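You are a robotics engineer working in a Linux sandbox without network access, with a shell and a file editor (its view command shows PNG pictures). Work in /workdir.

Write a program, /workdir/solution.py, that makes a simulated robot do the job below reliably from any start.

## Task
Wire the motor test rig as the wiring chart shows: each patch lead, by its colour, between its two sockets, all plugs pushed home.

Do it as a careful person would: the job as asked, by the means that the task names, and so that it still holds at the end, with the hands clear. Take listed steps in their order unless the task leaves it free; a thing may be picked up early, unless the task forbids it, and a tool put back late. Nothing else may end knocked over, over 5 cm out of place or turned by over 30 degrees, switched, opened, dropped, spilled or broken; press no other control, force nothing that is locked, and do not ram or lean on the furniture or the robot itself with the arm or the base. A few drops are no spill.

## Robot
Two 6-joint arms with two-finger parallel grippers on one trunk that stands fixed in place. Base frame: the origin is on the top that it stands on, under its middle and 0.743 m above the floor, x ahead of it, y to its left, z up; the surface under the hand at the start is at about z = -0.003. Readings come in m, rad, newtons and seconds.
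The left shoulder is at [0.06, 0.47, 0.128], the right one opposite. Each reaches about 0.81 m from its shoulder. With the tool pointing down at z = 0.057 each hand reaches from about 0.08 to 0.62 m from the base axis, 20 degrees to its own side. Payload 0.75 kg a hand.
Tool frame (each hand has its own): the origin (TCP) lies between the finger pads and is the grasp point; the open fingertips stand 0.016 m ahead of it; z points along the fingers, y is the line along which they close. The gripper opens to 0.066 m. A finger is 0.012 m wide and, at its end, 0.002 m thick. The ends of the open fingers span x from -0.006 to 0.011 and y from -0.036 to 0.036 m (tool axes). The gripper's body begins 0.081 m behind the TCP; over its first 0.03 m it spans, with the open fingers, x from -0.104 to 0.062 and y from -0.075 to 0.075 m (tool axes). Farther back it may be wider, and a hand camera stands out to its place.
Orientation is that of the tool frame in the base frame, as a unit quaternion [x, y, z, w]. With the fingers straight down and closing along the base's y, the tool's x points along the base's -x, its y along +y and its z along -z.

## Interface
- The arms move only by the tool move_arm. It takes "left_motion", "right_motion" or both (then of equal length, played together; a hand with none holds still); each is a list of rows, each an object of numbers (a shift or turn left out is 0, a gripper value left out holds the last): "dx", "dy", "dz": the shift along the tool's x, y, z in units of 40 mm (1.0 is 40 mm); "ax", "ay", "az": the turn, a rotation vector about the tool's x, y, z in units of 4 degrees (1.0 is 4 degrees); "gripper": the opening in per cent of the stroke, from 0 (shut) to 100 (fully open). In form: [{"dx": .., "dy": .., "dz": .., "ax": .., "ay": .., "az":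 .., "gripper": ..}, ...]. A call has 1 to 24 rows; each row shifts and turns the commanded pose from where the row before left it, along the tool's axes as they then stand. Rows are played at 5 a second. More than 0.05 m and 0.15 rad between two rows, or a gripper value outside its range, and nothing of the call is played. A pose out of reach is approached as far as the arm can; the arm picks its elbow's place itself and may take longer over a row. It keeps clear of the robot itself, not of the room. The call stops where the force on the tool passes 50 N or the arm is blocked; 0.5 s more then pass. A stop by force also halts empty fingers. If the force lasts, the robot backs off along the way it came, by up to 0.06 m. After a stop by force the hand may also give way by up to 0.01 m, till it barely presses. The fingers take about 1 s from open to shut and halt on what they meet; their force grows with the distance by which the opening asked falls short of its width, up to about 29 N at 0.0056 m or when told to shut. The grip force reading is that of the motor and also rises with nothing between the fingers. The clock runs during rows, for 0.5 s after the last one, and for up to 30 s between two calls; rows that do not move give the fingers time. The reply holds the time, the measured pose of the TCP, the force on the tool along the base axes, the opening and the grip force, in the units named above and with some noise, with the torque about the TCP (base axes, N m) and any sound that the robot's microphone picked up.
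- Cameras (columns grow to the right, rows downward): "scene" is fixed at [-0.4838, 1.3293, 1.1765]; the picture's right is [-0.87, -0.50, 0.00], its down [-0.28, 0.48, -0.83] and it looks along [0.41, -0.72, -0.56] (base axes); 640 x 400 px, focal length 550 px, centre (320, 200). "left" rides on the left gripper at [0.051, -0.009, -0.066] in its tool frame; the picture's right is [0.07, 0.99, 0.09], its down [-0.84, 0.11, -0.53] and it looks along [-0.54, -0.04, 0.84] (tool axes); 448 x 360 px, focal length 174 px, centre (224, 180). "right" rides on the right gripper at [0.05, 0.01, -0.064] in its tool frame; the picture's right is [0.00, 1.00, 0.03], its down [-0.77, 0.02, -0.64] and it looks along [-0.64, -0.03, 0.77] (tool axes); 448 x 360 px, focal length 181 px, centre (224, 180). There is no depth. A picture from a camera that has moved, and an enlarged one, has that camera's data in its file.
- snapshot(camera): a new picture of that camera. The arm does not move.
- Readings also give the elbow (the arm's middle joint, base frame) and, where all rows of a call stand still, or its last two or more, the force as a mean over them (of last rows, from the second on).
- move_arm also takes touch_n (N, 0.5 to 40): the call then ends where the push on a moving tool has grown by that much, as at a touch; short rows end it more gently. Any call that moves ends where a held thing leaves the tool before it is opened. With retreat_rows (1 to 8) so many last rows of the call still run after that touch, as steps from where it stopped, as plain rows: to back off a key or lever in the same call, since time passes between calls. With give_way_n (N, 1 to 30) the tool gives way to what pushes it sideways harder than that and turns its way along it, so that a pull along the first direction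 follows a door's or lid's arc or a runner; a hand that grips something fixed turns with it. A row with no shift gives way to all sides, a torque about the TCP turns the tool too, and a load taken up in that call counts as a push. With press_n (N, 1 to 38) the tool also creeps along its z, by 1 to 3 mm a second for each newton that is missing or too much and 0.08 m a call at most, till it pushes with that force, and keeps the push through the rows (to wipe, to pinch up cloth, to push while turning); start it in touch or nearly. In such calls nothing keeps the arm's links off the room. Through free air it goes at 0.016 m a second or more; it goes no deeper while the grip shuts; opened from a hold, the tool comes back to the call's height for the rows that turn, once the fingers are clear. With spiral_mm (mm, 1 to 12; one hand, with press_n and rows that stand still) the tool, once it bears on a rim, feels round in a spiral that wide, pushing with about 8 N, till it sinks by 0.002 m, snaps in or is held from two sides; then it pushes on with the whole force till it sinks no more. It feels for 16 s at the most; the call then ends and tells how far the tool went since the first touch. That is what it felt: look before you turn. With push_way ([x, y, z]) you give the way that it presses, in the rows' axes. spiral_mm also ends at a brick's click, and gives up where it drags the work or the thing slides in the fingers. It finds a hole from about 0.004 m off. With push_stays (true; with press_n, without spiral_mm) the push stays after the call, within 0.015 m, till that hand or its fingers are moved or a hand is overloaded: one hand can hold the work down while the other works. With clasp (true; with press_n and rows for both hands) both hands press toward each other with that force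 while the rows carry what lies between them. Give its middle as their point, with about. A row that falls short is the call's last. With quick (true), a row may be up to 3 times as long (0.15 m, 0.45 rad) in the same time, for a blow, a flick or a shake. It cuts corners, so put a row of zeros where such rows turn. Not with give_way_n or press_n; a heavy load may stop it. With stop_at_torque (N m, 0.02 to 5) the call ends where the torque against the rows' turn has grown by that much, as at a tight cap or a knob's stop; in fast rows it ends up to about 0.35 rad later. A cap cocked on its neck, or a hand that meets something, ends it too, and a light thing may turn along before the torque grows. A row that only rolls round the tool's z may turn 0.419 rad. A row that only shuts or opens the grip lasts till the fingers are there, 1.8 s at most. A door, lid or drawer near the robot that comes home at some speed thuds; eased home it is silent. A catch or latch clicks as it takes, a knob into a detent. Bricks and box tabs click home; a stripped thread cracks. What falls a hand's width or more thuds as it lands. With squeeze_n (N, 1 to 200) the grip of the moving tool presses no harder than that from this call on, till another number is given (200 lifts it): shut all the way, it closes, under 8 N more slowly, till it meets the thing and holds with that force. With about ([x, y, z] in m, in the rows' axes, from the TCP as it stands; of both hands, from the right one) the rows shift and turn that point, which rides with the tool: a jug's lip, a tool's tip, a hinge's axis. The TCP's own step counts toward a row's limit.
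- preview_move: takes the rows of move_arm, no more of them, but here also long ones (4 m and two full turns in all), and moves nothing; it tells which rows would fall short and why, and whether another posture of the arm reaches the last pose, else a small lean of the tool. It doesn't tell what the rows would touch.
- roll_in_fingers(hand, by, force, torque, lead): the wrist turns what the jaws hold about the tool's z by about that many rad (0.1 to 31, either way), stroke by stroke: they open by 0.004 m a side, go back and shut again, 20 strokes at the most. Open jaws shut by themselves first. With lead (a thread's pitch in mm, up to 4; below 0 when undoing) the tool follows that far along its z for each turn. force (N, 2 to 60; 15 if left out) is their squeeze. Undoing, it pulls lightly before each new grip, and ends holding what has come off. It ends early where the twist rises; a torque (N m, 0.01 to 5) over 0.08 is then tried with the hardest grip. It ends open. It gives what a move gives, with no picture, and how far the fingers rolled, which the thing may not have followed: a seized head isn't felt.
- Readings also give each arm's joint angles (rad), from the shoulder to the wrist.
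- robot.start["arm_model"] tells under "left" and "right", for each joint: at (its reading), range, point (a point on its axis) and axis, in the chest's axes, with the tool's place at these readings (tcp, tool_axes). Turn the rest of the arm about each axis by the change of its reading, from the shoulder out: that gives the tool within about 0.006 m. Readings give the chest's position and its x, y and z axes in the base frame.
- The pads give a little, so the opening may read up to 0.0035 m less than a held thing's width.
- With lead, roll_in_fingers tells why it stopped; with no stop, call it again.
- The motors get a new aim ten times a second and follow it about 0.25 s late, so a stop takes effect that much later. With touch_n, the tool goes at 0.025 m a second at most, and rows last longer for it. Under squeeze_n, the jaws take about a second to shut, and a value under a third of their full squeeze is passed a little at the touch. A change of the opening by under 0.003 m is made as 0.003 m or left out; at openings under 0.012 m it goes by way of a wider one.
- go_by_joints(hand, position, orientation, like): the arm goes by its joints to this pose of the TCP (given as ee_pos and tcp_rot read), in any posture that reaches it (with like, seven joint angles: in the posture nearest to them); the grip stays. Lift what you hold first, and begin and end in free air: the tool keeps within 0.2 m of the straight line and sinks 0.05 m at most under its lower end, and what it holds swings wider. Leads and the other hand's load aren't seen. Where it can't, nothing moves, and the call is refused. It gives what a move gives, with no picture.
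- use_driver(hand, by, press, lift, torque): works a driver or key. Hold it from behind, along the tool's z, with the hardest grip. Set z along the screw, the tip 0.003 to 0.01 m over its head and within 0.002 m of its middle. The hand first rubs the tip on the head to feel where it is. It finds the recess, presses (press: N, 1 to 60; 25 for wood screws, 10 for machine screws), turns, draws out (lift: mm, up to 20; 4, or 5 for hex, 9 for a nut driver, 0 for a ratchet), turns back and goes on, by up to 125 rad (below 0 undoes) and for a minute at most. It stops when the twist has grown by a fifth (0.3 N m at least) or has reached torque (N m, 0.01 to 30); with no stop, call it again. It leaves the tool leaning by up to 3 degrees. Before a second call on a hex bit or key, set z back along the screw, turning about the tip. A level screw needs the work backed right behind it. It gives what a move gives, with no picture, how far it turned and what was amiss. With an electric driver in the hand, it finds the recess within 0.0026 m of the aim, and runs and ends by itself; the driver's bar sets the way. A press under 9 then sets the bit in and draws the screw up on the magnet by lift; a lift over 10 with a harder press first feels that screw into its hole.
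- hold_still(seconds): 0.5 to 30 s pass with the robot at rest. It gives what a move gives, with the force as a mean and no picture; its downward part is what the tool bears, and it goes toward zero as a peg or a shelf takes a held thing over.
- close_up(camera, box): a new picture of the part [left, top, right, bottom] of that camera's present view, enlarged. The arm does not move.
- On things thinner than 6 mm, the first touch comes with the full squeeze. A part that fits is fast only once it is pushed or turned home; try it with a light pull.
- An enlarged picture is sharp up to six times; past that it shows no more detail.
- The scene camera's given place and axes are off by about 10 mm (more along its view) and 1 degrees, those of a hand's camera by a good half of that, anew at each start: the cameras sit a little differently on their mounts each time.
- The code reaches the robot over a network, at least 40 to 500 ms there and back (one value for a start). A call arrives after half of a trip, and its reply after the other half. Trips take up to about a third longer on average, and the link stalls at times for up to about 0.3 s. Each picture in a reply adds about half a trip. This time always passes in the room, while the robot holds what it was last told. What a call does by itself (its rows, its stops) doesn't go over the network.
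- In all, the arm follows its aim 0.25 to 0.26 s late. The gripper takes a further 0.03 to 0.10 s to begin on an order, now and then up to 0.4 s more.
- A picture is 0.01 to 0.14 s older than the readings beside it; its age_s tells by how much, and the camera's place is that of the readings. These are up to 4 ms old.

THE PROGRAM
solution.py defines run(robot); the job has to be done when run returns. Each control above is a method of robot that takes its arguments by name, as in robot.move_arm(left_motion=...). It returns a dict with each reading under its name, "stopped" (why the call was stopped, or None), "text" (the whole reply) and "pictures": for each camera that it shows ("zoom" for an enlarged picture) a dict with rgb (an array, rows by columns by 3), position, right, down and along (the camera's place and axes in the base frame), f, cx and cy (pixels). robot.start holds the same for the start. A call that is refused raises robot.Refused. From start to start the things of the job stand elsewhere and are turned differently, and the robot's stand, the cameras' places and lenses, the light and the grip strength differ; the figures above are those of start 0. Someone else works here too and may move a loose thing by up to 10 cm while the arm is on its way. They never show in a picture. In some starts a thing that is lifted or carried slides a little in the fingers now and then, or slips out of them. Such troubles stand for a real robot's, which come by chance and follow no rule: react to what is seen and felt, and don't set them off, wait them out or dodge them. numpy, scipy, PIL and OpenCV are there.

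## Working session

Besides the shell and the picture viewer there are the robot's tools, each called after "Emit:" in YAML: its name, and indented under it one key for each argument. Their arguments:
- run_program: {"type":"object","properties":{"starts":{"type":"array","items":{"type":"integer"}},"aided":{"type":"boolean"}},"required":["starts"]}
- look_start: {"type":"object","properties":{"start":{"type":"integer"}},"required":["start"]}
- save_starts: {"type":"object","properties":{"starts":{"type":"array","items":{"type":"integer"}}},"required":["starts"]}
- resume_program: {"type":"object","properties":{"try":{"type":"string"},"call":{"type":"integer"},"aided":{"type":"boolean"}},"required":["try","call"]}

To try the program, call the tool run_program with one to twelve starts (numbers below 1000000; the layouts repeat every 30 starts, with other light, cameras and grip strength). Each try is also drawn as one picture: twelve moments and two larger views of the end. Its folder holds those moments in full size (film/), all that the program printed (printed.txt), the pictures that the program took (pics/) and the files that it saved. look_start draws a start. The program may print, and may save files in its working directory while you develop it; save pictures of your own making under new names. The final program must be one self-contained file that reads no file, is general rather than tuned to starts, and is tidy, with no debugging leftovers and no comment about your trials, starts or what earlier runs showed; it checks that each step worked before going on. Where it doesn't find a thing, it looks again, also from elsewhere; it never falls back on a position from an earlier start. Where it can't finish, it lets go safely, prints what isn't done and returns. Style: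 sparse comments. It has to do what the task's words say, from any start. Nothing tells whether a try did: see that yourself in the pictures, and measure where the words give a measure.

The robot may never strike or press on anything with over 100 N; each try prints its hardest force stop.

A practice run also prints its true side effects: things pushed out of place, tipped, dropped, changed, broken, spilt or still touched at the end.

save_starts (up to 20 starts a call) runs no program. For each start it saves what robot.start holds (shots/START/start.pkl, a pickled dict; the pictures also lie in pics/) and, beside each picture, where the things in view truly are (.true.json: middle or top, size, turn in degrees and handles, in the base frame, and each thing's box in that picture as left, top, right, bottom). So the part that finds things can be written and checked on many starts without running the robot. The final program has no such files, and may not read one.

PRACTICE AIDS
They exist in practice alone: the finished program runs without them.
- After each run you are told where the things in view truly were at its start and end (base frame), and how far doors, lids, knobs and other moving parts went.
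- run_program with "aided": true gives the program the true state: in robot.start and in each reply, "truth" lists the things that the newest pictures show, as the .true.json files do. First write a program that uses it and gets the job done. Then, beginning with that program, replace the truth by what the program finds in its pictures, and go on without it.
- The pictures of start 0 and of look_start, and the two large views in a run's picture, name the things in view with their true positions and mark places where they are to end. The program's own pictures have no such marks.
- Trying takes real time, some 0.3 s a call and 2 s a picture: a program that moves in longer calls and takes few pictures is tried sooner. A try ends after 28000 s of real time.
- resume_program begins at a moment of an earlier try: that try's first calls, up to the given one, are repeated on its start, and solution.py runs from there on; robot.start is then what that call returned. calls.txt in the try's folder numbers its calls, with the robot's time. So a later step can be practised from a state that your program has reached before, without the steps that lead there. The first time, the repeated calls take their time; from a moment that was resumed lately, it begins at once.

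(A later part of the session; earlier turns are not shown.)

View /workdir/tmp/a.png

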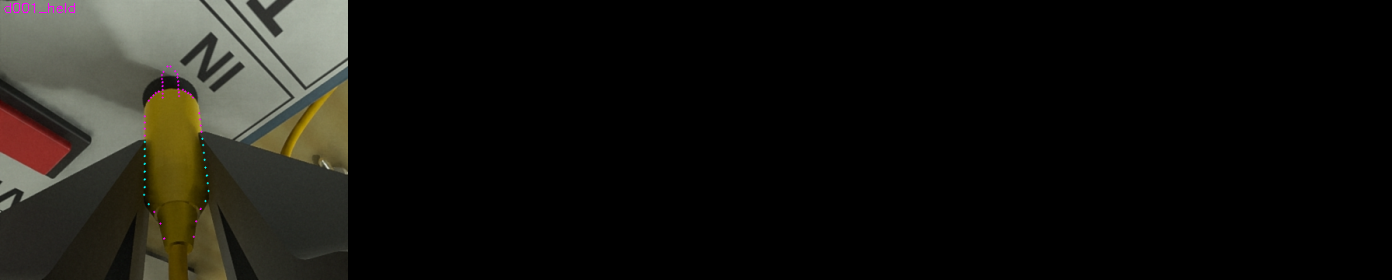

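```bash
cd /workdir && ls && ls src exp runs && wc -l src/*.py exp/*.py && cat src/a_base.py
```

```text
dev.py
exp
last.sh
mkres.py
mont.py
old
pics
plot.py
py
runs
shots
solution.py
src
start0
tmp
exp:
common.py
e1.py
e10.py
e11.py
e12.py
e13.py
e14.py
e15.py
e16.py
e17.py
e2.py
e3.py
e4.py
e5.py
e6.py
e7.py
e8.py
e9.py
lib9.py
simple_arm.py
tail.py

runs:
002_start1
004_start7
005_start11
006_start11
007_start11
008_start1
008_start11
008_start14
009_start1
009_start11
010_start11
011_start11
012_start11
013_start11
014_start11
015_start11
016_start11
017_start11
018_start11
019_start11
020_start1
020_start11
020_start14
021_start11
022_start11
023_start11
024_start11
025_start3
025_start5
025_start8
025_start9

src:
a_base.py
b_panel.py
c_arm.py
d_plug.py
e_room.py
f_job.py
  139 src/a_base.py
  148 src/b_panel.py
  258 src/c_arm.py
  125 src/d_plug.py
  135 src/e_room.py
   65 src/f_job.py
   67 exp/common.py
   26 exp/e1.py
   18 exp/e10.py
   12 exp/e11.py
   18 exp/e12.py
   15 exp/e13.py
   18 exp/e14.py
   17 exp/e15.py
   26 exp/e16.py
   15 exp/e17.py
   20 exp/e2.py
   23 exp/e3.py
   28 exp/e4.py
   18 exp/e5.py
   28 exp/e6.py
   24 exp/e7.py
   35 exp/e8.py
   54 exp/e9.py
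   46 exp/lib9.py
   58 exp/simple_arm.py
    7 exp/tail.py
 1443 total
import numpy as np
import cv2
from scipy import ndimage
from scipy.optimize import least_squares
from scipy.spatial.transform import Rotation

UP = np.array([0.0, 0.0, 1.0])
rad = np.radians


def unit(v):
    v = np.asarray(v, float)
    return v / (np.linalg.norm(v, axis=-1, keepdims=True) + 1e-12)


def norm(v):
    return np.linalg.norm(v, axis=-1)


def dot(a, b):
    return np.sum(a * b, -1)


def times(k, v):
    return np.asarray(k)[..., None] * v


def apply(R, v):
    return (R @ np.asarray(v)[..., None])[..., 0]


def back(R):
    return np.swapaxes(R, -1, -2)


def rot(v):
    v = np.asarray(v, float)
    return cv2.Rodrigues(v)[0] if v.ndim == 1 else Rotation.from_rotvec(v).as_matrix()


def rotvec(R):
    return Rotation.from_matrix(R).as_rotvec()


def rot_y(a):
    return rot(times(a, [0, 1, 0]))


def rot_z(a):
    return rot(times(a, UP))


def swing(a, b):
    """The shortest turn that takes direction a to direction b."""
    axis = np.cross(a, b)
    return rot(times(np.arctan2(norm(axis), dot(a, b)), unit(axis)))


def frame(z, x):
    z, x = np.broadcast_arrays(unit(z), x)
    y = unit(np.cross(z, x))
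    return np.stack([np.cross(y, z), y, z], -1)


def wrap(a):
    return (a + np.pi) % (2 * np.pi) - np.pi


def heading(v):
    return np.arctan2(v[..., 1], v[..., 0])


def level(a):
    return np.stack([np.cos(a), np.sin(a), 0 * a], -1)


def flat(v):
    return v * (1 - UP)


def patch(centre, half):
    """The corners of a box round `centre`."""
    return centre + half * (np.indices((2, 2, 2)).reshape(3, -1).T * 2 - 1)


def tool_axes(yaw, lean=0.0):
    """Fingers down, leaning by `lean` toward `yaw`; the camera sits on the side away from `yaw`."""
    return rot_z(yaw) @ rot_y(np.pi - lean)


UPPER = np.hypot(0.0595, 0.3)
KINK = np.arctan2(0.0595, 0.3)
FORE, HAND = 0.3, 0.1998
# The joints are kept off their stops, the elbow and the wrist off their stretched poses.
Q_LOW = np.array([-2.2, -0.9, 0.55, -2.9, 0.33, -2.95])
Q_HIGH = np.array([2.2, 1.17, 3.0, 2.9, 2.12, 2.95])


def links(shoulder, q):
    q = np.moveaxis(q, -1, 0)
    turn = rot_z(q[0])
    elbow = shoulder + (turn @ rot_y(q[1] + KINK))[..., 2] * UPPER
    fore = turn @ rot_y(q[1] + q[2]) @ rot_z(q[3])
    return elbow, fore, fore @ rot_y(q[4]) @ rot_z(q[5])


def forward(shoulder, q):
    elbow, fore, R = links(shoulder, q)
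    return elbow + fore[..., 2] * FORE + R[..., 2] * HAND, R


def inverse(shoulder, p, R):
    w = p - R[..., 2] * HAND - shoulder
    bend = np.arccos(np.clip((dot(w, w) - UPPER ** 2 - FORE ** 2) / (2 * UPPER * FORE), -1, 1))
    lift = np.arctan2(norm(flat(w)), w[..., 2]) - np.arctan2(FORE * np.sin(bend), UPPER + FORE * np.cos(bend))
    W = back(rot_z(heading(w)) @ rot_y(lift + bend)) @ R
    return np.stack([heading(w), lift - KINK, bend + KINK, heading(W[..., 2]),
                     np.arccos(np.clip(W[..., 2, 2], -1, 1)), np.arctan2(W[..., 2, 1], -W[..., 2, 0])], -1)


class View:
    def __init__(self, picture):
        self.rgb = np.ascontiguousarray(picture["rgb"], np.uint8)
        u, _, vt = np.linalg.svd(np.array([picture[k] for k in ("right", "down", "along")], float).T)
        self.R, self.p = u @ vt, np.array(picture["position"], float)
        self.f, self.c = float(picture["f"]), np.array([picture["cx"], picture["cy"]], float) - 0.5
        self.size = np.array(self.rgb.shape[1::-1])

    def project(self, X):
        local = (np.asarray(X) - self.p) @ self.R
        return local[..., :2] / np.maximum(local[..., 2:], 1e-3) * self.f + self.c

    def rays(self, px):
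        xy = (np.asarray(px, float) - self.c) / self.f
        return unit(np.concatenate([xy, np.ones_like(xy[..., :1])], -1) @ self.R.T)

    def at_height(self, px, z):
        d = self.rays(px)
        return self.p + d * ((z - self.p[2]) / d[..., 2:])
```

```bash
cd /workdir && cat src/c_arm.py
```

```text
STROKE = 0.066
# The joints' springs (N m/rad), and how far they sag under the arm's weight and stick by friction (rad).
STIFFNESS = np.array([43, 240, 220, 78, 60, 10.4])
SAG = np.array([0, 24, 12, 10, 10, 0]) / 1000
STICK, LOADED_STICK = np.array([[3.5, 4, 6, 2, 1.5, 5], [0, 9, 0, 0, 0, 0]]) / 1000
# Spread of what is calibrated: joint zeros, sag, the camera's turn and place, the base's turn and place.
SPREAD = np.r_[[0.04] * 6, [0.008] * 4, [0.01] * 3, [0.006] * 3, [0.008] * 3, [0.002] * 3]


class Trouble(Exception):
    pass


class Arm:
    """One arm, with poses corrected by its calibration."""

    def __init__(self, robot, side):
        self.robot, self.side = robot, side
        model = robot.start["arm_model"][side]
        self.shoulder = np.array(model["point"][1]) + robot.start["chest position"]
        self.out = np.sign(self.shoulder[1])
        flip = np.sign(model["axis"][0][2])
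        self.signs = np.array([flip, 1, 1, flip, 1, flip])
        self.errors = np.zeros(len(SPREAD))
        self.lens = View(robot.start["pictures"][side])
        axes = np.array(model["tool_axes"])
        self.mount = axes @ (self.lens.p - robot.start[side + "_ee_pos"]), axes @ self.lens.R
        self.pair, self.held, self.anchor = [self], None, None
        self.read(robot.start)
        self.aim, self.drag = self.raw, np.zeros(6)

    def read(self, reply):
        self.reply = reply
        self.q = np.delete(reply[self.side + "_joint angles"], 2) * self.signs
        self.raw = np.array(reply[self.side + "_ee_pos"]), forward(self.shoulder, self.q)[1]
        self.width = reply[self.side + "_width"]
        self.squeeze = reply[self.side + "_grip_force"]
        self.force = np.array(reply[self.side + "_contact_force"])
        self.p, self.R = self.true(*self.raw, self.q)

    def load(self, q):
        """The weight's torque on each joint, as a share of the most that it gets."""
        _, fore, R = links(self.shoulder, q)
        twist = np.cross(UP, R[..., 2])
        elbow = dot(4 * fore[..., 2] + 0.7 * R[..., 2], level(q[..., 0]))
        return np.stack([0 * elbow, (elbow + 7 * np.sin(q[..., 1] + KINK)) / 10, elbow / 5,
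                         dot(twist, fore[..., 2]), dot(twist, fore[..., 1]), 0 * elbow], -1)

    def correction(self, q, errors=None):
        e = self.errors if errors is None else errors
        p, R = forward(self.shoulder, q)
        p1, R1 = forward(self.shoulder, q + e[:6] + np.r_[0, e[6:10], 0] * self.load(q))
        base = rot(e[16:19])
        turn = base @ R1 @ back(R)
        return turn, self.shoulder + apply(base, p1 - self.shoulder) + e[19:22] - apply(turn, p)

    def true(self, p, R, q):
        turn, shift = self.correction(q)
        return apply(turn, p) + shift, turn @ R

    def pose(self, q):
        return self.true(*forward(self.shoulder, q), q)

    def joints(self, p, R):
        """Joint readings at which the tool truly has this pose."""
        q = inverse(self.shoulder, p, R)
        for _ in range(3):
            turn, shift = self.correction(q)
            q = inverse(self.shoulder, apply(back(turn), p - shift), back(turn) @ R)
        return q

    def leeway(self, q):
        """How far a posture is from the limits, one of which keeps the upper arm over the table."""
        overhang = self.out * np.sin(q[..., 0]) * np.sin(q[..., 1])
        return np.minimum(np.minimum(q - Q_LOW, Q_HIGH - q).min(-1), 0.2 - overhang)

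    def camera(self, q, p, R, errors=None):
        e = self.errors if errors is None else errors
        turn, shift = self.correction(q, e)
        return turn @ (p + R @ e[13:16]) + shift, turn @ R @ rot(e[10:13])

    def look(self, points=None):
        """A picture from the hand's camera, enlarged to just hold `points`."""
        if points is None:
            view = View(self.robot.snapshot(camera=self.side)["pictures"][self.side])
        else:
            self.lens.p, self.lens.R = self.camera(self.q, self.raw[0] + self.raw[1] @ self.mount[0], self.raw[1] @ self.mount[1])
            size = self.lens.size
            px = np.clip(self.lens.project(points), 0, size)
            half = size * np.clip((np.ptp(px, axis=0) / size).max(), 1 / 6, 0.99) / 2
            mid = np.clip((px.min(0) + px.max(0)) / 2, half, size - half)
            box = [int(round(k)) for k in np.r_[mid - half, mid + half]]
            view = View(self.robot.close_up(camera=self.side, box=box)["pictures"]["zoom"])
        view.arm, view.raw = self, (self.q, view.p, view.R)
        view.hands = [(arm.p, arm.R, arm.width) for arm in self.pair]
        view.p, view.R = self.camera(*view.raw)
        return view

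    def call(self, control, **arguments):
        try:
            reply = getattr(self.robot, control)(**arguments)
        except self.robot.Refused as refusal:
            raise Trouble(f"a move was refused: {refusal}")
        for arm in self.pair:
            arm.read(reply)
        return reply["stopped"]

    def renew_aim(self):
        """Rows are relative, so the aim that they count from is set anew from time to time."""
        p, R = forward(self.shoulder, self.q - SAG * self.load(self.q))
        self.call("go_by_joints", hand=self.side, position=p.tolist(), orientation=Rotation.from_matrix(R).as_quat().tolist(),
                  like=np.insert(self.q * self.signs, 2, 0).tolist())
        self.aim = p, R

    def play(self, aims, opening=None, **options):
        """Gives the joints these aims, one a row, and a moment to come to rest."""
        poses = [self.aim]
        for q in aims:
            (p0, R0), (p, R) = poses[-1], forward(self.shoulder, q)
            turn = rotvec(R0.T @ R)
            n = int(max(norm(p - p0) / 0.048, norm(turn) / 0.145)) + 1
            poses += [(p0 + (p - p0) * k / n, R0 @ rot(turn * k / n)) for k in range(1, n + 1)]
        poses.append(poses[-1])
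        for first in range(1, len(poses), 24):
            rows, part = [], poses[first:first + 24]
            for (p0, R0), (p, R) in zip(poses[first - 1:], part):
                step = np.r_[R0.T @ (p - p0) / 0.04, np.degrees(rotvec(R0.T @ R)) / 4]
                rows.append(dict(zip(("dx", "dy", "dz", "ax", "ay", "az"), np.round(step, 5).tolist())))
                if opening is not None:
                    rows[-1]["gripper"] = float(np.clip(100 * opening / STROKE, 0, 100))
            if self.call("move_arm", **{self.side + "_motion": rows}, **options):
                why, self.aim = self.reply["stopped"], self.raw
                raise Trouble(f"the {self.side} arm was stopped: {why}")
            self.aim = part[-1]

    def ahead(self, q, drag):
        """The aims that bring the joints to q; drag is 1 for a joint on its way up, -1 on its way down."""
        load = self.load(q)
        return q - SAG * load + drag * (STICK + LOADED_STICK * np.abs(load))

    def follow(self, path, **options):
        aims = []
        for last, q in zip([self.q, *path], path):
            self.drag = np.clip(self.drag + (q - last) / 0.003, -1, 1)
            aims.append(self.ahead(q, self.drag))
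        self.play(aims, **options)

    def straight(self, q0, q1, step=0.03):
        """Joint path on which the tool moves in a line while the wrist turns the way that it can."""
        p0, p1 = self.pose(np.array([q0, q1]))[0]
        n = int(max(norm(p1 - p0) / step, norm(q1 - q0) / 0.16)) + 1
        for _ in range(4):
            t = np.linspace(0, 1, n + 1)
            R = self.pose(q0 + times(t, q1 - q0))[1]
            most = norm(rotvec(back(R[:-1]) @ R[1:])).max()
            if most < 0.115:
                break
            n = int(n * most / 0.11) + 1
        return self.joints(p0 + times(t, p1 - p0), R)[1:]

    def line(self, p, R=None, step=0.03, **options):
        goal = self.joints(p, self.R if R is None else R)
        if self.leeway(goal) < -0.15:
            raise Trouble(f"the {self.side} arm doesn't reach there")
        self.follow(self.straight(self.q, goal, step), **options)

    def levers(self, point):
        """How `point` of the tool moves with each joint."""
        p, R = self.pose(self.q + np.eye(7, 6) * 1e-5)
        X = p + R @ point
        return (X[:6] - X[6]).T / 1e-5

    def settle(self, p, R, point=(0, 0, 0.012), within=0.001, height=None, tries=14):
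        """Brings `point` of the tool to where the pose puts it; the wrist, which sticks least, does the last of it."""
        goal, extra = self.joints(p, R), np.zeros(6)
        height = height or within
        for attempt in range(tries + 1):
            miss = p + R @ point - self.p - self.R @ point
            if norm(flat(miss)) < within and abs(miss[2]) < height and norm(rotvec(R.T @ self.R)) < 0.035:
                return True
            if attempt == tries:
                return False
            now, levers = inverse(self.shoulder, *self.raw), self.levers(point)
            need = goal - now
            moving = np.abs(need) > (0.006, 0.012, 0.018, 0, 0, 0)
            moving[1] |= abs(miss[2]) > 0.8 * height
            step = need * moving
            free = moving * np.array([1, 1, 1, 1, 1, 0])
            rows = slice(3 if moving[1] else 2)
            lever = levers[rows] * free
            step += lever.T @ np.linalg.solve(lever @ lever.T + 1e-3 * np.eye(len(lever)), (miss - levers @ step)[rows])
            self.drag = np.clip(step / 0.002, -1, 1)
            self.play([self.ahead(now + step, 0.8 * self.drag) + extra * moving])
            short = now + step - inverse(self.shoulder, *self.raw)
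            extra = np.clip(extra + moving * short * (0.4, 0.8, 0.4, 0.25, 0.25, 0.25), -0.02, 0.02)

    def grip(self, opening, **options):
        self.play([], opening=opening, **options)

    def facing(self, eye, target, roll=0.0, off=rad(14)):
        """Tool pose with the camera at `eye` and `target` just clear of the fingertips in its picture."""
        R = swing(-UP, unit(target - eye)) @ tool_axes(heading(eye - self.shoulder) + roll) @ rot_y(off)
        return eye - apply(R, self.mount[0]), R


def calibrate(arms, sightings, rig):
    """Fits both arms' errors and the rig's place, turn and size to sightings of the panel."""
    n = len(SPREAD)

    def miss(x, sighting):
        view, mid, seen, axes, weight = sighting
        k = 5 + n * arms.index(view.arm)
        p, R = view.arm.camera(*view.raw, x[k:k + n] * SPREAD)
        turn = rot_z(x[3])
        return np.r_[(p + x[4] * (R @ seen - turn @ mid) - x[:3]) / 0.0003, rotvec(R @ axes @ turn.T) * weight]

    def all_misses(x):
        return np.concatenate([miss(x, s) for s in sightings] + [x[5:], [(x[4] - 1) / 0.08]])

    x = np.r_[rig.p, rig.yaw, rig.scale, np.concatenate([arm.errors / SPREAD for arm in arms])]
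    fit = least_squares(all_misses, x, x_scale="jac", max_nfev=6)
    fit = least_squares(all_misses, fit.x, x_scale="jac", loss="soft_l1", f_scale=2.0, max_nfev=4)
    rig.p, rig.yaw, rig.scale = fit.x[:3], fit.x[3], fit.x[4]
    for arm, errors in zip(arms, fit.x[5:].reshape(2, n)):
        arm.errors = errors * SPREAD
        arm.read(arm.reply)
    return 0.0003 * np.median(np.linalg.norm(fit.fun[:6 * len(sightings)].reshape(-1, 6)[:, :3], axis=1))


class Rig:
    def __init__(self):
        self.p, self.yaw, self.scale, self.panel = np.array([0.3, 0.0, 0.04]), 0.0, 1.0, None

    @property
    def R(self):
        return rot_z(self.yaw)

    @property
    def table(self):
        return self.p[2] - 0.045 * self.scale

    def world(self, X):
        return self.p + self.scale * np.asarray(X) @ self.R.T

    def local(self, X):
        return (np.asarray(X) - self.p) @ self.R / self.scale

    def sight(self, view, reach=0.02):
        """The panel in a picture: a point of it, and that point and the panel's axes in the camera's frame."""
        found = self.panel.locate(view, self.R, view.p + (self.p - view.p) / self.scale, reach)
        if found is None:
            return None
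        model, _, R, p = found
        mid = model.mean(0)
        extent = np.linalg.svd(model - mid)[1][1]
        return view, mid, view.R.T @ (p + R @ mid - view.p), view.R.T @ R, 1 / np.hypot(0.001, 0.0003 / (extent + 1e-6))
```

```bash
cd /workdir && cat src/b_panel.py src/d_plug.py
```

```text
# Panel frame: x toward its back, y to its left, z up. Sockets: back row, then front row, from the left.
SOCKETS = np.array([[x - 0.025, y + dy, 0.0] for x in (0.0475, -0.0475)
                    for y in (0.09, 0.0, -0.09) for dy in (0.022, -0.022)])


def grey(rgb):
    return cv2.cvtColor(rgb, cv2.COLOR_RGB2GRAY).astype(np.float32)


def peaks(score, least, apart):
    top = (score == ndimage.maximum_filter(score, apart)) & (score > least)
    top[[0, -1]] = top[:, [0, -1]] = False
    return np.array([sharpen(score, y, x) for y, x in np.argwhere(top)]).reshape(-1, 2)


def sharpen(score, y, x):
    def vertex(a, b, c):
        return 0.5 * (a - c) / min(a - 2 * b + c, -1e-9)
    return np.array([y + vertex(*score[y - 1:y + 2, x]), x + vertex(*score[y, x - 1:x + 2])])


class Sheet:
    """A raster on a plane; rows run along its x, columns along its y."""

    def __init__(self, origin, axes, half, step):
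        self.origin, self.axes, self.step = np.asarray(origin, float), np.asarray(axes, float), step
        self.mid = np.round(np.array(half) / step)
        self.points = self.world(np.moveaxis(np.indices((2 * self.mid + 1).astype(int)), 0, -1))

    def world(self, cell):
        return self.origin + (np.asarray(cell) - self.mid) * self.step @ self.axes[:, :2].T

    def cell(self, X):
        return (np.asarray(X) - self.origin) @ np.linalg.pinv(self.axes[:, :2]).T / self.step + self.mid

    def image(self, view):
        px = view.project(self.points).astype(np.float32)
        return cv2.remap(view.rgb, px, None, cv2.INTER_LINEAR, borderMode=cv2.BORDER_REPLICATE), ((px > 0) & (px < view.size - 1)).all(-1)


def socket_grids(dots, low, high):
    """All ways to pick two rows of six from `dots` whose length is between low and high."""
    share = (SOCKETS[0, 1] - SOCKETS[:6, 1]) / (2 * SOCKETS[0, 1])
    rows = []
    for a in dots:
        for b in dots:
            length = norm(b - a)
            if not low < length < high or a[1] - b[1] < 0.75 * length:
                continue
            way = (b - a) / length
            along, across = (dots - a) @ way / length, (dots - a) @ [-way[1], way[0]] / length
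            miss = np.hypot((along - share[:, None]) / 0.06, across / 0.012)
            if miss.min(1).max() < 1:
                rows.append(dots[miss.argmin(1)])
    grids = []
    for back in rows:
        for front in rows:
            if 0.28 < (back - front)[:, 0].mean() / norm(back[0] - back[5]) < 0.55:
                grid = np.vstack([back, front])
                H = cv2.findHomography(grid, SOCKETS[:, :2])[0]
                A = np.linalg.lstsq(np.c_[SOCKETS[:, :2], np.ones(12)], grid, rcond=None)[0][:2]
                if H is not None and np.linalg.cond(A) < 1.3:
                    grids.append((np.abs(cv2.perspectiveTransform(grid[None], H)[0] - SOCKETS[:, :2]).max(), grid))
    return [grid for miss, grid in sorted(grids, key=lambda g: g[0]) if miss < 0.002]


def find_sockets(view, centre):
    sheet = Sheet(centre, np.eye(3), (0.24, 0.32), 0.001)
    shade = grey(sheet.image(view)[0])
    r = np.hypot(*np.mgrid[-10:11, -10:11])
    disc = np.clip(r - 6.2, 0, 1).astype(np.float32)
    score = cv2.matchTemplate(shade, disc, cv2.TM_CCOEFF_NORMED)
    score[cv2.matchTemplate(shade, disc - disc.mean(), cv2.TM_CCORR) < 30 * disc.size * disc.var()] = 0
    grids = socket_grids(peaks(score, 0.68, 9) + 10, 170, 290)
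    return view.project(sheet.world(grids[0])) if grids else None


def solve_pose(view, model, px, R, p, stiff=0.0):
    """Pose of `model` that projects it onto px, starting from R, p."""
    def miss(x):
        return np.r_[(view.project(model @ (rot(x[:3]) @ R).T + p + x[3:]) - px).ravel(), stiff * x[:3]]
    fit = least_squares(miss, np.zeros(6), loss="soft_l1", f_scale=0.5, x_scale=[1, 1, 1, 0.1, 0.1, 0.1])
    return rot(fit.x[:3]) @ R, p + fit.x[3:], np.hypot(*fit.fun[:-3].reshape(-1, 2).T)


def print_spots():
    spots = [(x + dx, y + dy, 0) for x in (0.0475, -0.0475) for y in (0.09, 0, -0.09)
             for dx, dy in [(0.038, k) for k in (-0.024, -0.012, 0, 0.012, 0.024)]
             + [(k, j) for k in (-0.025, -0.039) for j in (-0.022, 0.022)]]
    corners = [(x, y, 0) for x in (0.088, 0, -0.088) for y in (0.045, -0.045)] + [(0, 0.128, 0), (0, -0.128, 0)]
    return np.array(spots + corners)


class Panel:
    """The rig's top as it was first seen, to be recognised in later pictures."""

    def __init__(self, views, R, p):
        self.sheet = Sheet(np.zeros(3), np.eye(3), (0.115, 0.155), 0.0005)
        seen = Sheet(p, R, (0.115, 0.155), 0.0005)
        self.rgb = seen.image(views[0])[0]
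        for view in views[1:]:
            rgb, inside = seen.image(view)
            gain = self.rgb[inside].mean(0) / rgb[inside].mean(0)
            self.rgb[inside] = np.clip(rgb[inside] * gain, 0, 255)
        self.spots = print_spots()

    def matches(self, view, R, p, step, half, reach):
        sheet = Sheet(p, R, (0.115 + reach, 0.155 + reach), step)
        rgb, inside = sheet.image(view)
        shade = cv2.GaussianBlur(grey(rgb), (0, 0), 0.8)
        model = Sheet(np.zeros(3), np.eye(3), (0.115 + reach, 0.155 + reach), step)
        blur = np.hypot(0.8 * step, 0.4 * norm(view.p - p) / view.f) / self.sheet.step
        known = cv2.remap(cv2.GaussianBlur(grey(self.rgb), (0, 0), blur),
                          self.sheet.cell(model.points)[..., ::-1].astype(np.float32), None, cv2.INTER_LINEAR)
        h, w = int(half / step), int(reach / step)
        found = []
        for spot in self.spots:
            y, x = np.round(model.cell(spot)).astype(int)
            score = cv2.matchTemplate(shade[y - h - w:y + h + w + 1, x - h - w:x + h + w + 1],
                                      known[y - h:y + h + 1, x - h:x + h + 1], cv2.TM_CCOEFF_NORMED)
            j, i = np.unravel_index(score.argmax(), score.shape)
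            y1, x1 = y + j - w, x + i - w
            if score[j, i] > (0.6 if reach > 0.005 else 0.8) and 0 < j < 2 * w and 0 < i < 2 * w \
                    and inside[y1 - h:y1 + h, x1 - h:x1 + h].mean() > 0.9:
                found.append(np.r_[model.world([y, x]), sheet.world(sharpen(score, j, i) + [y - w, x - w])])
        found = np.reshape(found, (-1, 6))
        return found[:, :3], found[:, 3:]

    def locate(self, view, R, p, reach=0.04):
        """Panel points and the pixels that show them, and the pose that they give; None if it isn't seen."""
        model, seen = self.matches(view, R, p, 0.001, 0.012, reach)
        if len(model) < 4:
            return None
        flat = ((seen - p) @ R)[:, :2]
        agree = cv2.estimateAffinePartial2D(model[:, :2] * 1000, flat * 1000, ransacReprojThreshold=4)[1].ravel() > 0
        if agree.sum() < 4:
            return None
        R, p, _ = solve_pose(view, model[agree], view.project(seen[agree]), R, p, stiff=10)
        for reach in (0.005, 0.002):
            model, seen = self.matches(view, R, p, 0.0005, 0.007, reach)
            if len(model) < 6:
                return None
            px = view.project(seen)
            R, p, miss = solve_pose(view, model, px, R, p, stiff=2)
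        good = miss < max(0.7, view.f / 400)
        return (model[good], px[good], R, p) if good.sum() >= 6 else None


COLOURS = ("red", "yellow", "green", "white", "blue", "black")
# A plug at scale 1, measured along its axis from the barrel's face.
PIN, PIN_R, BARREL, BARREL_R, TAIL = 0.017, 0.002, 0.028, 0.0065, 0.040
TETHER = 0.2


def ramp(x, low, high):
    return np.clip((x - low) / (high - low), 0, 1)


def likeness(rgb, colour):
    """How much each pixel looks like the plastic of that colour, 0 to 1."""
    r, g, b = np.moveaxis(rgb.astype(np.float32), -1, 0)
    top, low = np.maximum(np.maximum(r, g), b) + 8, np.minimum(np.minimum(r, g), b) + 8
    if colour == "red":
        return ramp((r - np.maximum(g, b)) / top, 0.33, 0.55)
    if colour == "yellow":
        return ramp((r - b) / top, 0.5, 0.8) * ramp(g / top, 0.42, 0.55)
    if colour == "green":
        return ramp((g - r) / top, 0.15, 0.4) * ramp((g - b) / top, 0.03, 0.2)
    if colour == "blue":
        return ramp((b - np.maximum(r, g)) / top, 0.15, 0.33)
    if colour == "white":
        return ramp(low / top, 0.55, 0.9) * ramp(low, 60, 220)
    return ramp(top, 120, 55) * ramp(top - low, 40, 20)


class Plug:
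    def __init__(self, face, way, scale, score=0.0):
        self.face, self.way, self.scale, self.score = np.asarray(face, float), unit(way), scale, score

    def at(self, t):
        return self.face + times(t * self.scale, self.way)

    def moved(self, p, R):
        return Plug(p + apply(R, self.face), apply(R, self.way), self.scale, self.score)

    def seen_from(self, p, R):
        return self.moved(-apply(back(R), p), back(R))


def outline():
    """Points on a plug's outline: place and outward step (along, sideways, round the rim), and part."""
    rows = []
    for side in (-1, 1):
        rows += [(t, side * BARREL_R, 0, 0, side, 0) for t in np.linspace(-0.027, -0.002, 12)]
        rows += [(t, side * r, 0, 0, side, 1) for t, r in ((-0.0295, 0.0056), (-0.0315, 0.0045), (-0.0345, 0.0034), (-0.038, 0.0028))]
        rows += [(-0.0002, side * y, np.sqrt(0.006 ** 2 - y * y), 1, 0, 2) for y in (0.0028, 0.0034, 0.004, 0.0046, 0.0052)]
        rows += [(t, side * PIN_R, 0, 0, side, 3) for t in np.linspace(0.005, 0.0145, 7)]
        rows += [(0.016, side * 0.0015, 0, 0.5, side * 0.85, 4), (PIN, side * 0.0004, 0.0008, 1, 0, 4)]
    return np.array(rows)


OUTLINE = outline()


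def sample(image, px):
    flat = px.reshape(len(px), -1, 2).astype(np.float32)
    return cv2.remap(image, flat, None, cv2.INTER_LINEAR, borderMode=cv2.BORDER_REPLICATE).reshape(px.shape[:-1] + image.shape[2:])


def hidden(view, X):
    """Which points a finger of either hand hides from the camera."""
    along = X[:, None] + np.arange(0.001, 0.1, 0.002)[:, None] * unit(view.p - X)[:, None]
    covered = np.zeros(len(X), bool)
    for p, R, width in view.hands:
        x, y, z = np.moveaxis((along - p) @ R, -1, 0)
        depth, y = 0.0165 - z, np.abs(y) - width / 2
        covered |= ((depth > 0) & (y > -0.0003) & (y < 0.0035 + 0.33 * depth)
                    & (x > -0.002 - 0.36 * depth) & (x < 0.0085 + 0.21 * depth)).any(1)
    return covered


class Evidence:
    """One picture, prepared for judging where a plug of one colour is."""

    def __init__(self, view, colour, scale):
        self.view, self.scale = view, scale
        self.layers = np.dstack([np.sqrt(view.rgb.astype(np.float32) + 6), likeness(view.rgb, colour)]).astype(np.float32)
        self.blurred, self.seen = {}, None

    def marks(self, faces, ways, gap):
        view = self.view
        sight = unit(faces - view.p)
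        side = unit(np.cross(ways, sight))
        ahead, rim = np.cross(sight, side), np.cross(ways, side)
        rim *= np.sign(np.sum(rim * ahead, 1, keepdims=True))
        points = faces[:, None] + self.scale * OUTLINE[:, :3] @ np.stack([ways, side, rim], 1)
        metal = OUTLINE[:, 5] >= 3
        step = np.where(metal, min(gap, 0.0012), gap)[:, None] * OUTLINE[:, 3:5] @ np.stack([ahead, side], 1)
        if gap not in self.blurred:
            blur = 0.55 * gap * view.f / norm(faces[0] - view.p)
            self.blurred[gap] = cv2.GaussianBlur(self.layers, (0, 0), max(blur, 0.5))
        px = view.project(points - step)
        inner, outer = sample(self.blurred[gap], px), sample(self.blurred[gap], view.project(points + step))
        jump = np.linalg.norm(inner[..., :3] - outer[..., :3], axis=-1)
        edge = jump / (jump + 2.0)
        plastic = 0.7 * edge * (0.3 + 0.7 * inner[..., 3]) + 0.5 * (inner[..., 3] - outer[..., 3])
        if self.seen is None:
            self.seen = ~hidden(view, points[0] + step[0]) & ((px[0] > 0) & (px[0] < view.size - 1)).all(-1)
        return (np.where(metal, edge, plastic) * ((px > 0) & (px < view.size - 1)).all(-1))[:, self.seen]


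def fit_plug(views, colour, guess, shifts, turns, rounds=(0.002, 0.002, 0.001, 0.001, 0.001, 0.0005, 0.0005, 0.0005, 0.0005)):
    """Searches the plug's pose round a guess; `shifts` and `turns` are the vectors by which it may be off."""
    evidence = [Evidence(view, colour, guess.scale) for view in views]
    shifts, swings = np.array(shifts), np.cross(turns, guess.way)
    n, arm = len(shifts), 0.008 * guess.scale
    mean, cov = np.zeros(n + len(swings)), np.eye(n + len(swings))
    rng = np.random.default_rng(0)
    best = mean
    for k, gap in enumerate(rounds):
        x = np.vstack([mean, best, rng.multivariate_normal(mean, cov, 1500 if k == 0 else 400)])
        ways = unit(guess.way + x[:, n:] @ swings)
        faces = guess.at(-0.008) + x[:, :n] @ shifts + arm * ways
        for e in evidence:
            e.seen = None
        marks = np.hstack([e.marks(faces, ways, gap) for e in evidence])
        scores = marks.sum(1) / max(marks.shape[1], 15)
        order = np.argsort(0.002 * np.sum(x * x, 1) - scores)[:25]
        best, mean, cov = x[order[0]], x[order[:12]].mean(0), 1.2 * np.cov(x[order].T) + 0.05 * cov
    plug = Plug(faces[order[:6]].mean(0), ways[order[:6]].mean(0), guess.scale, scores[order[0]])
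    return plug
```

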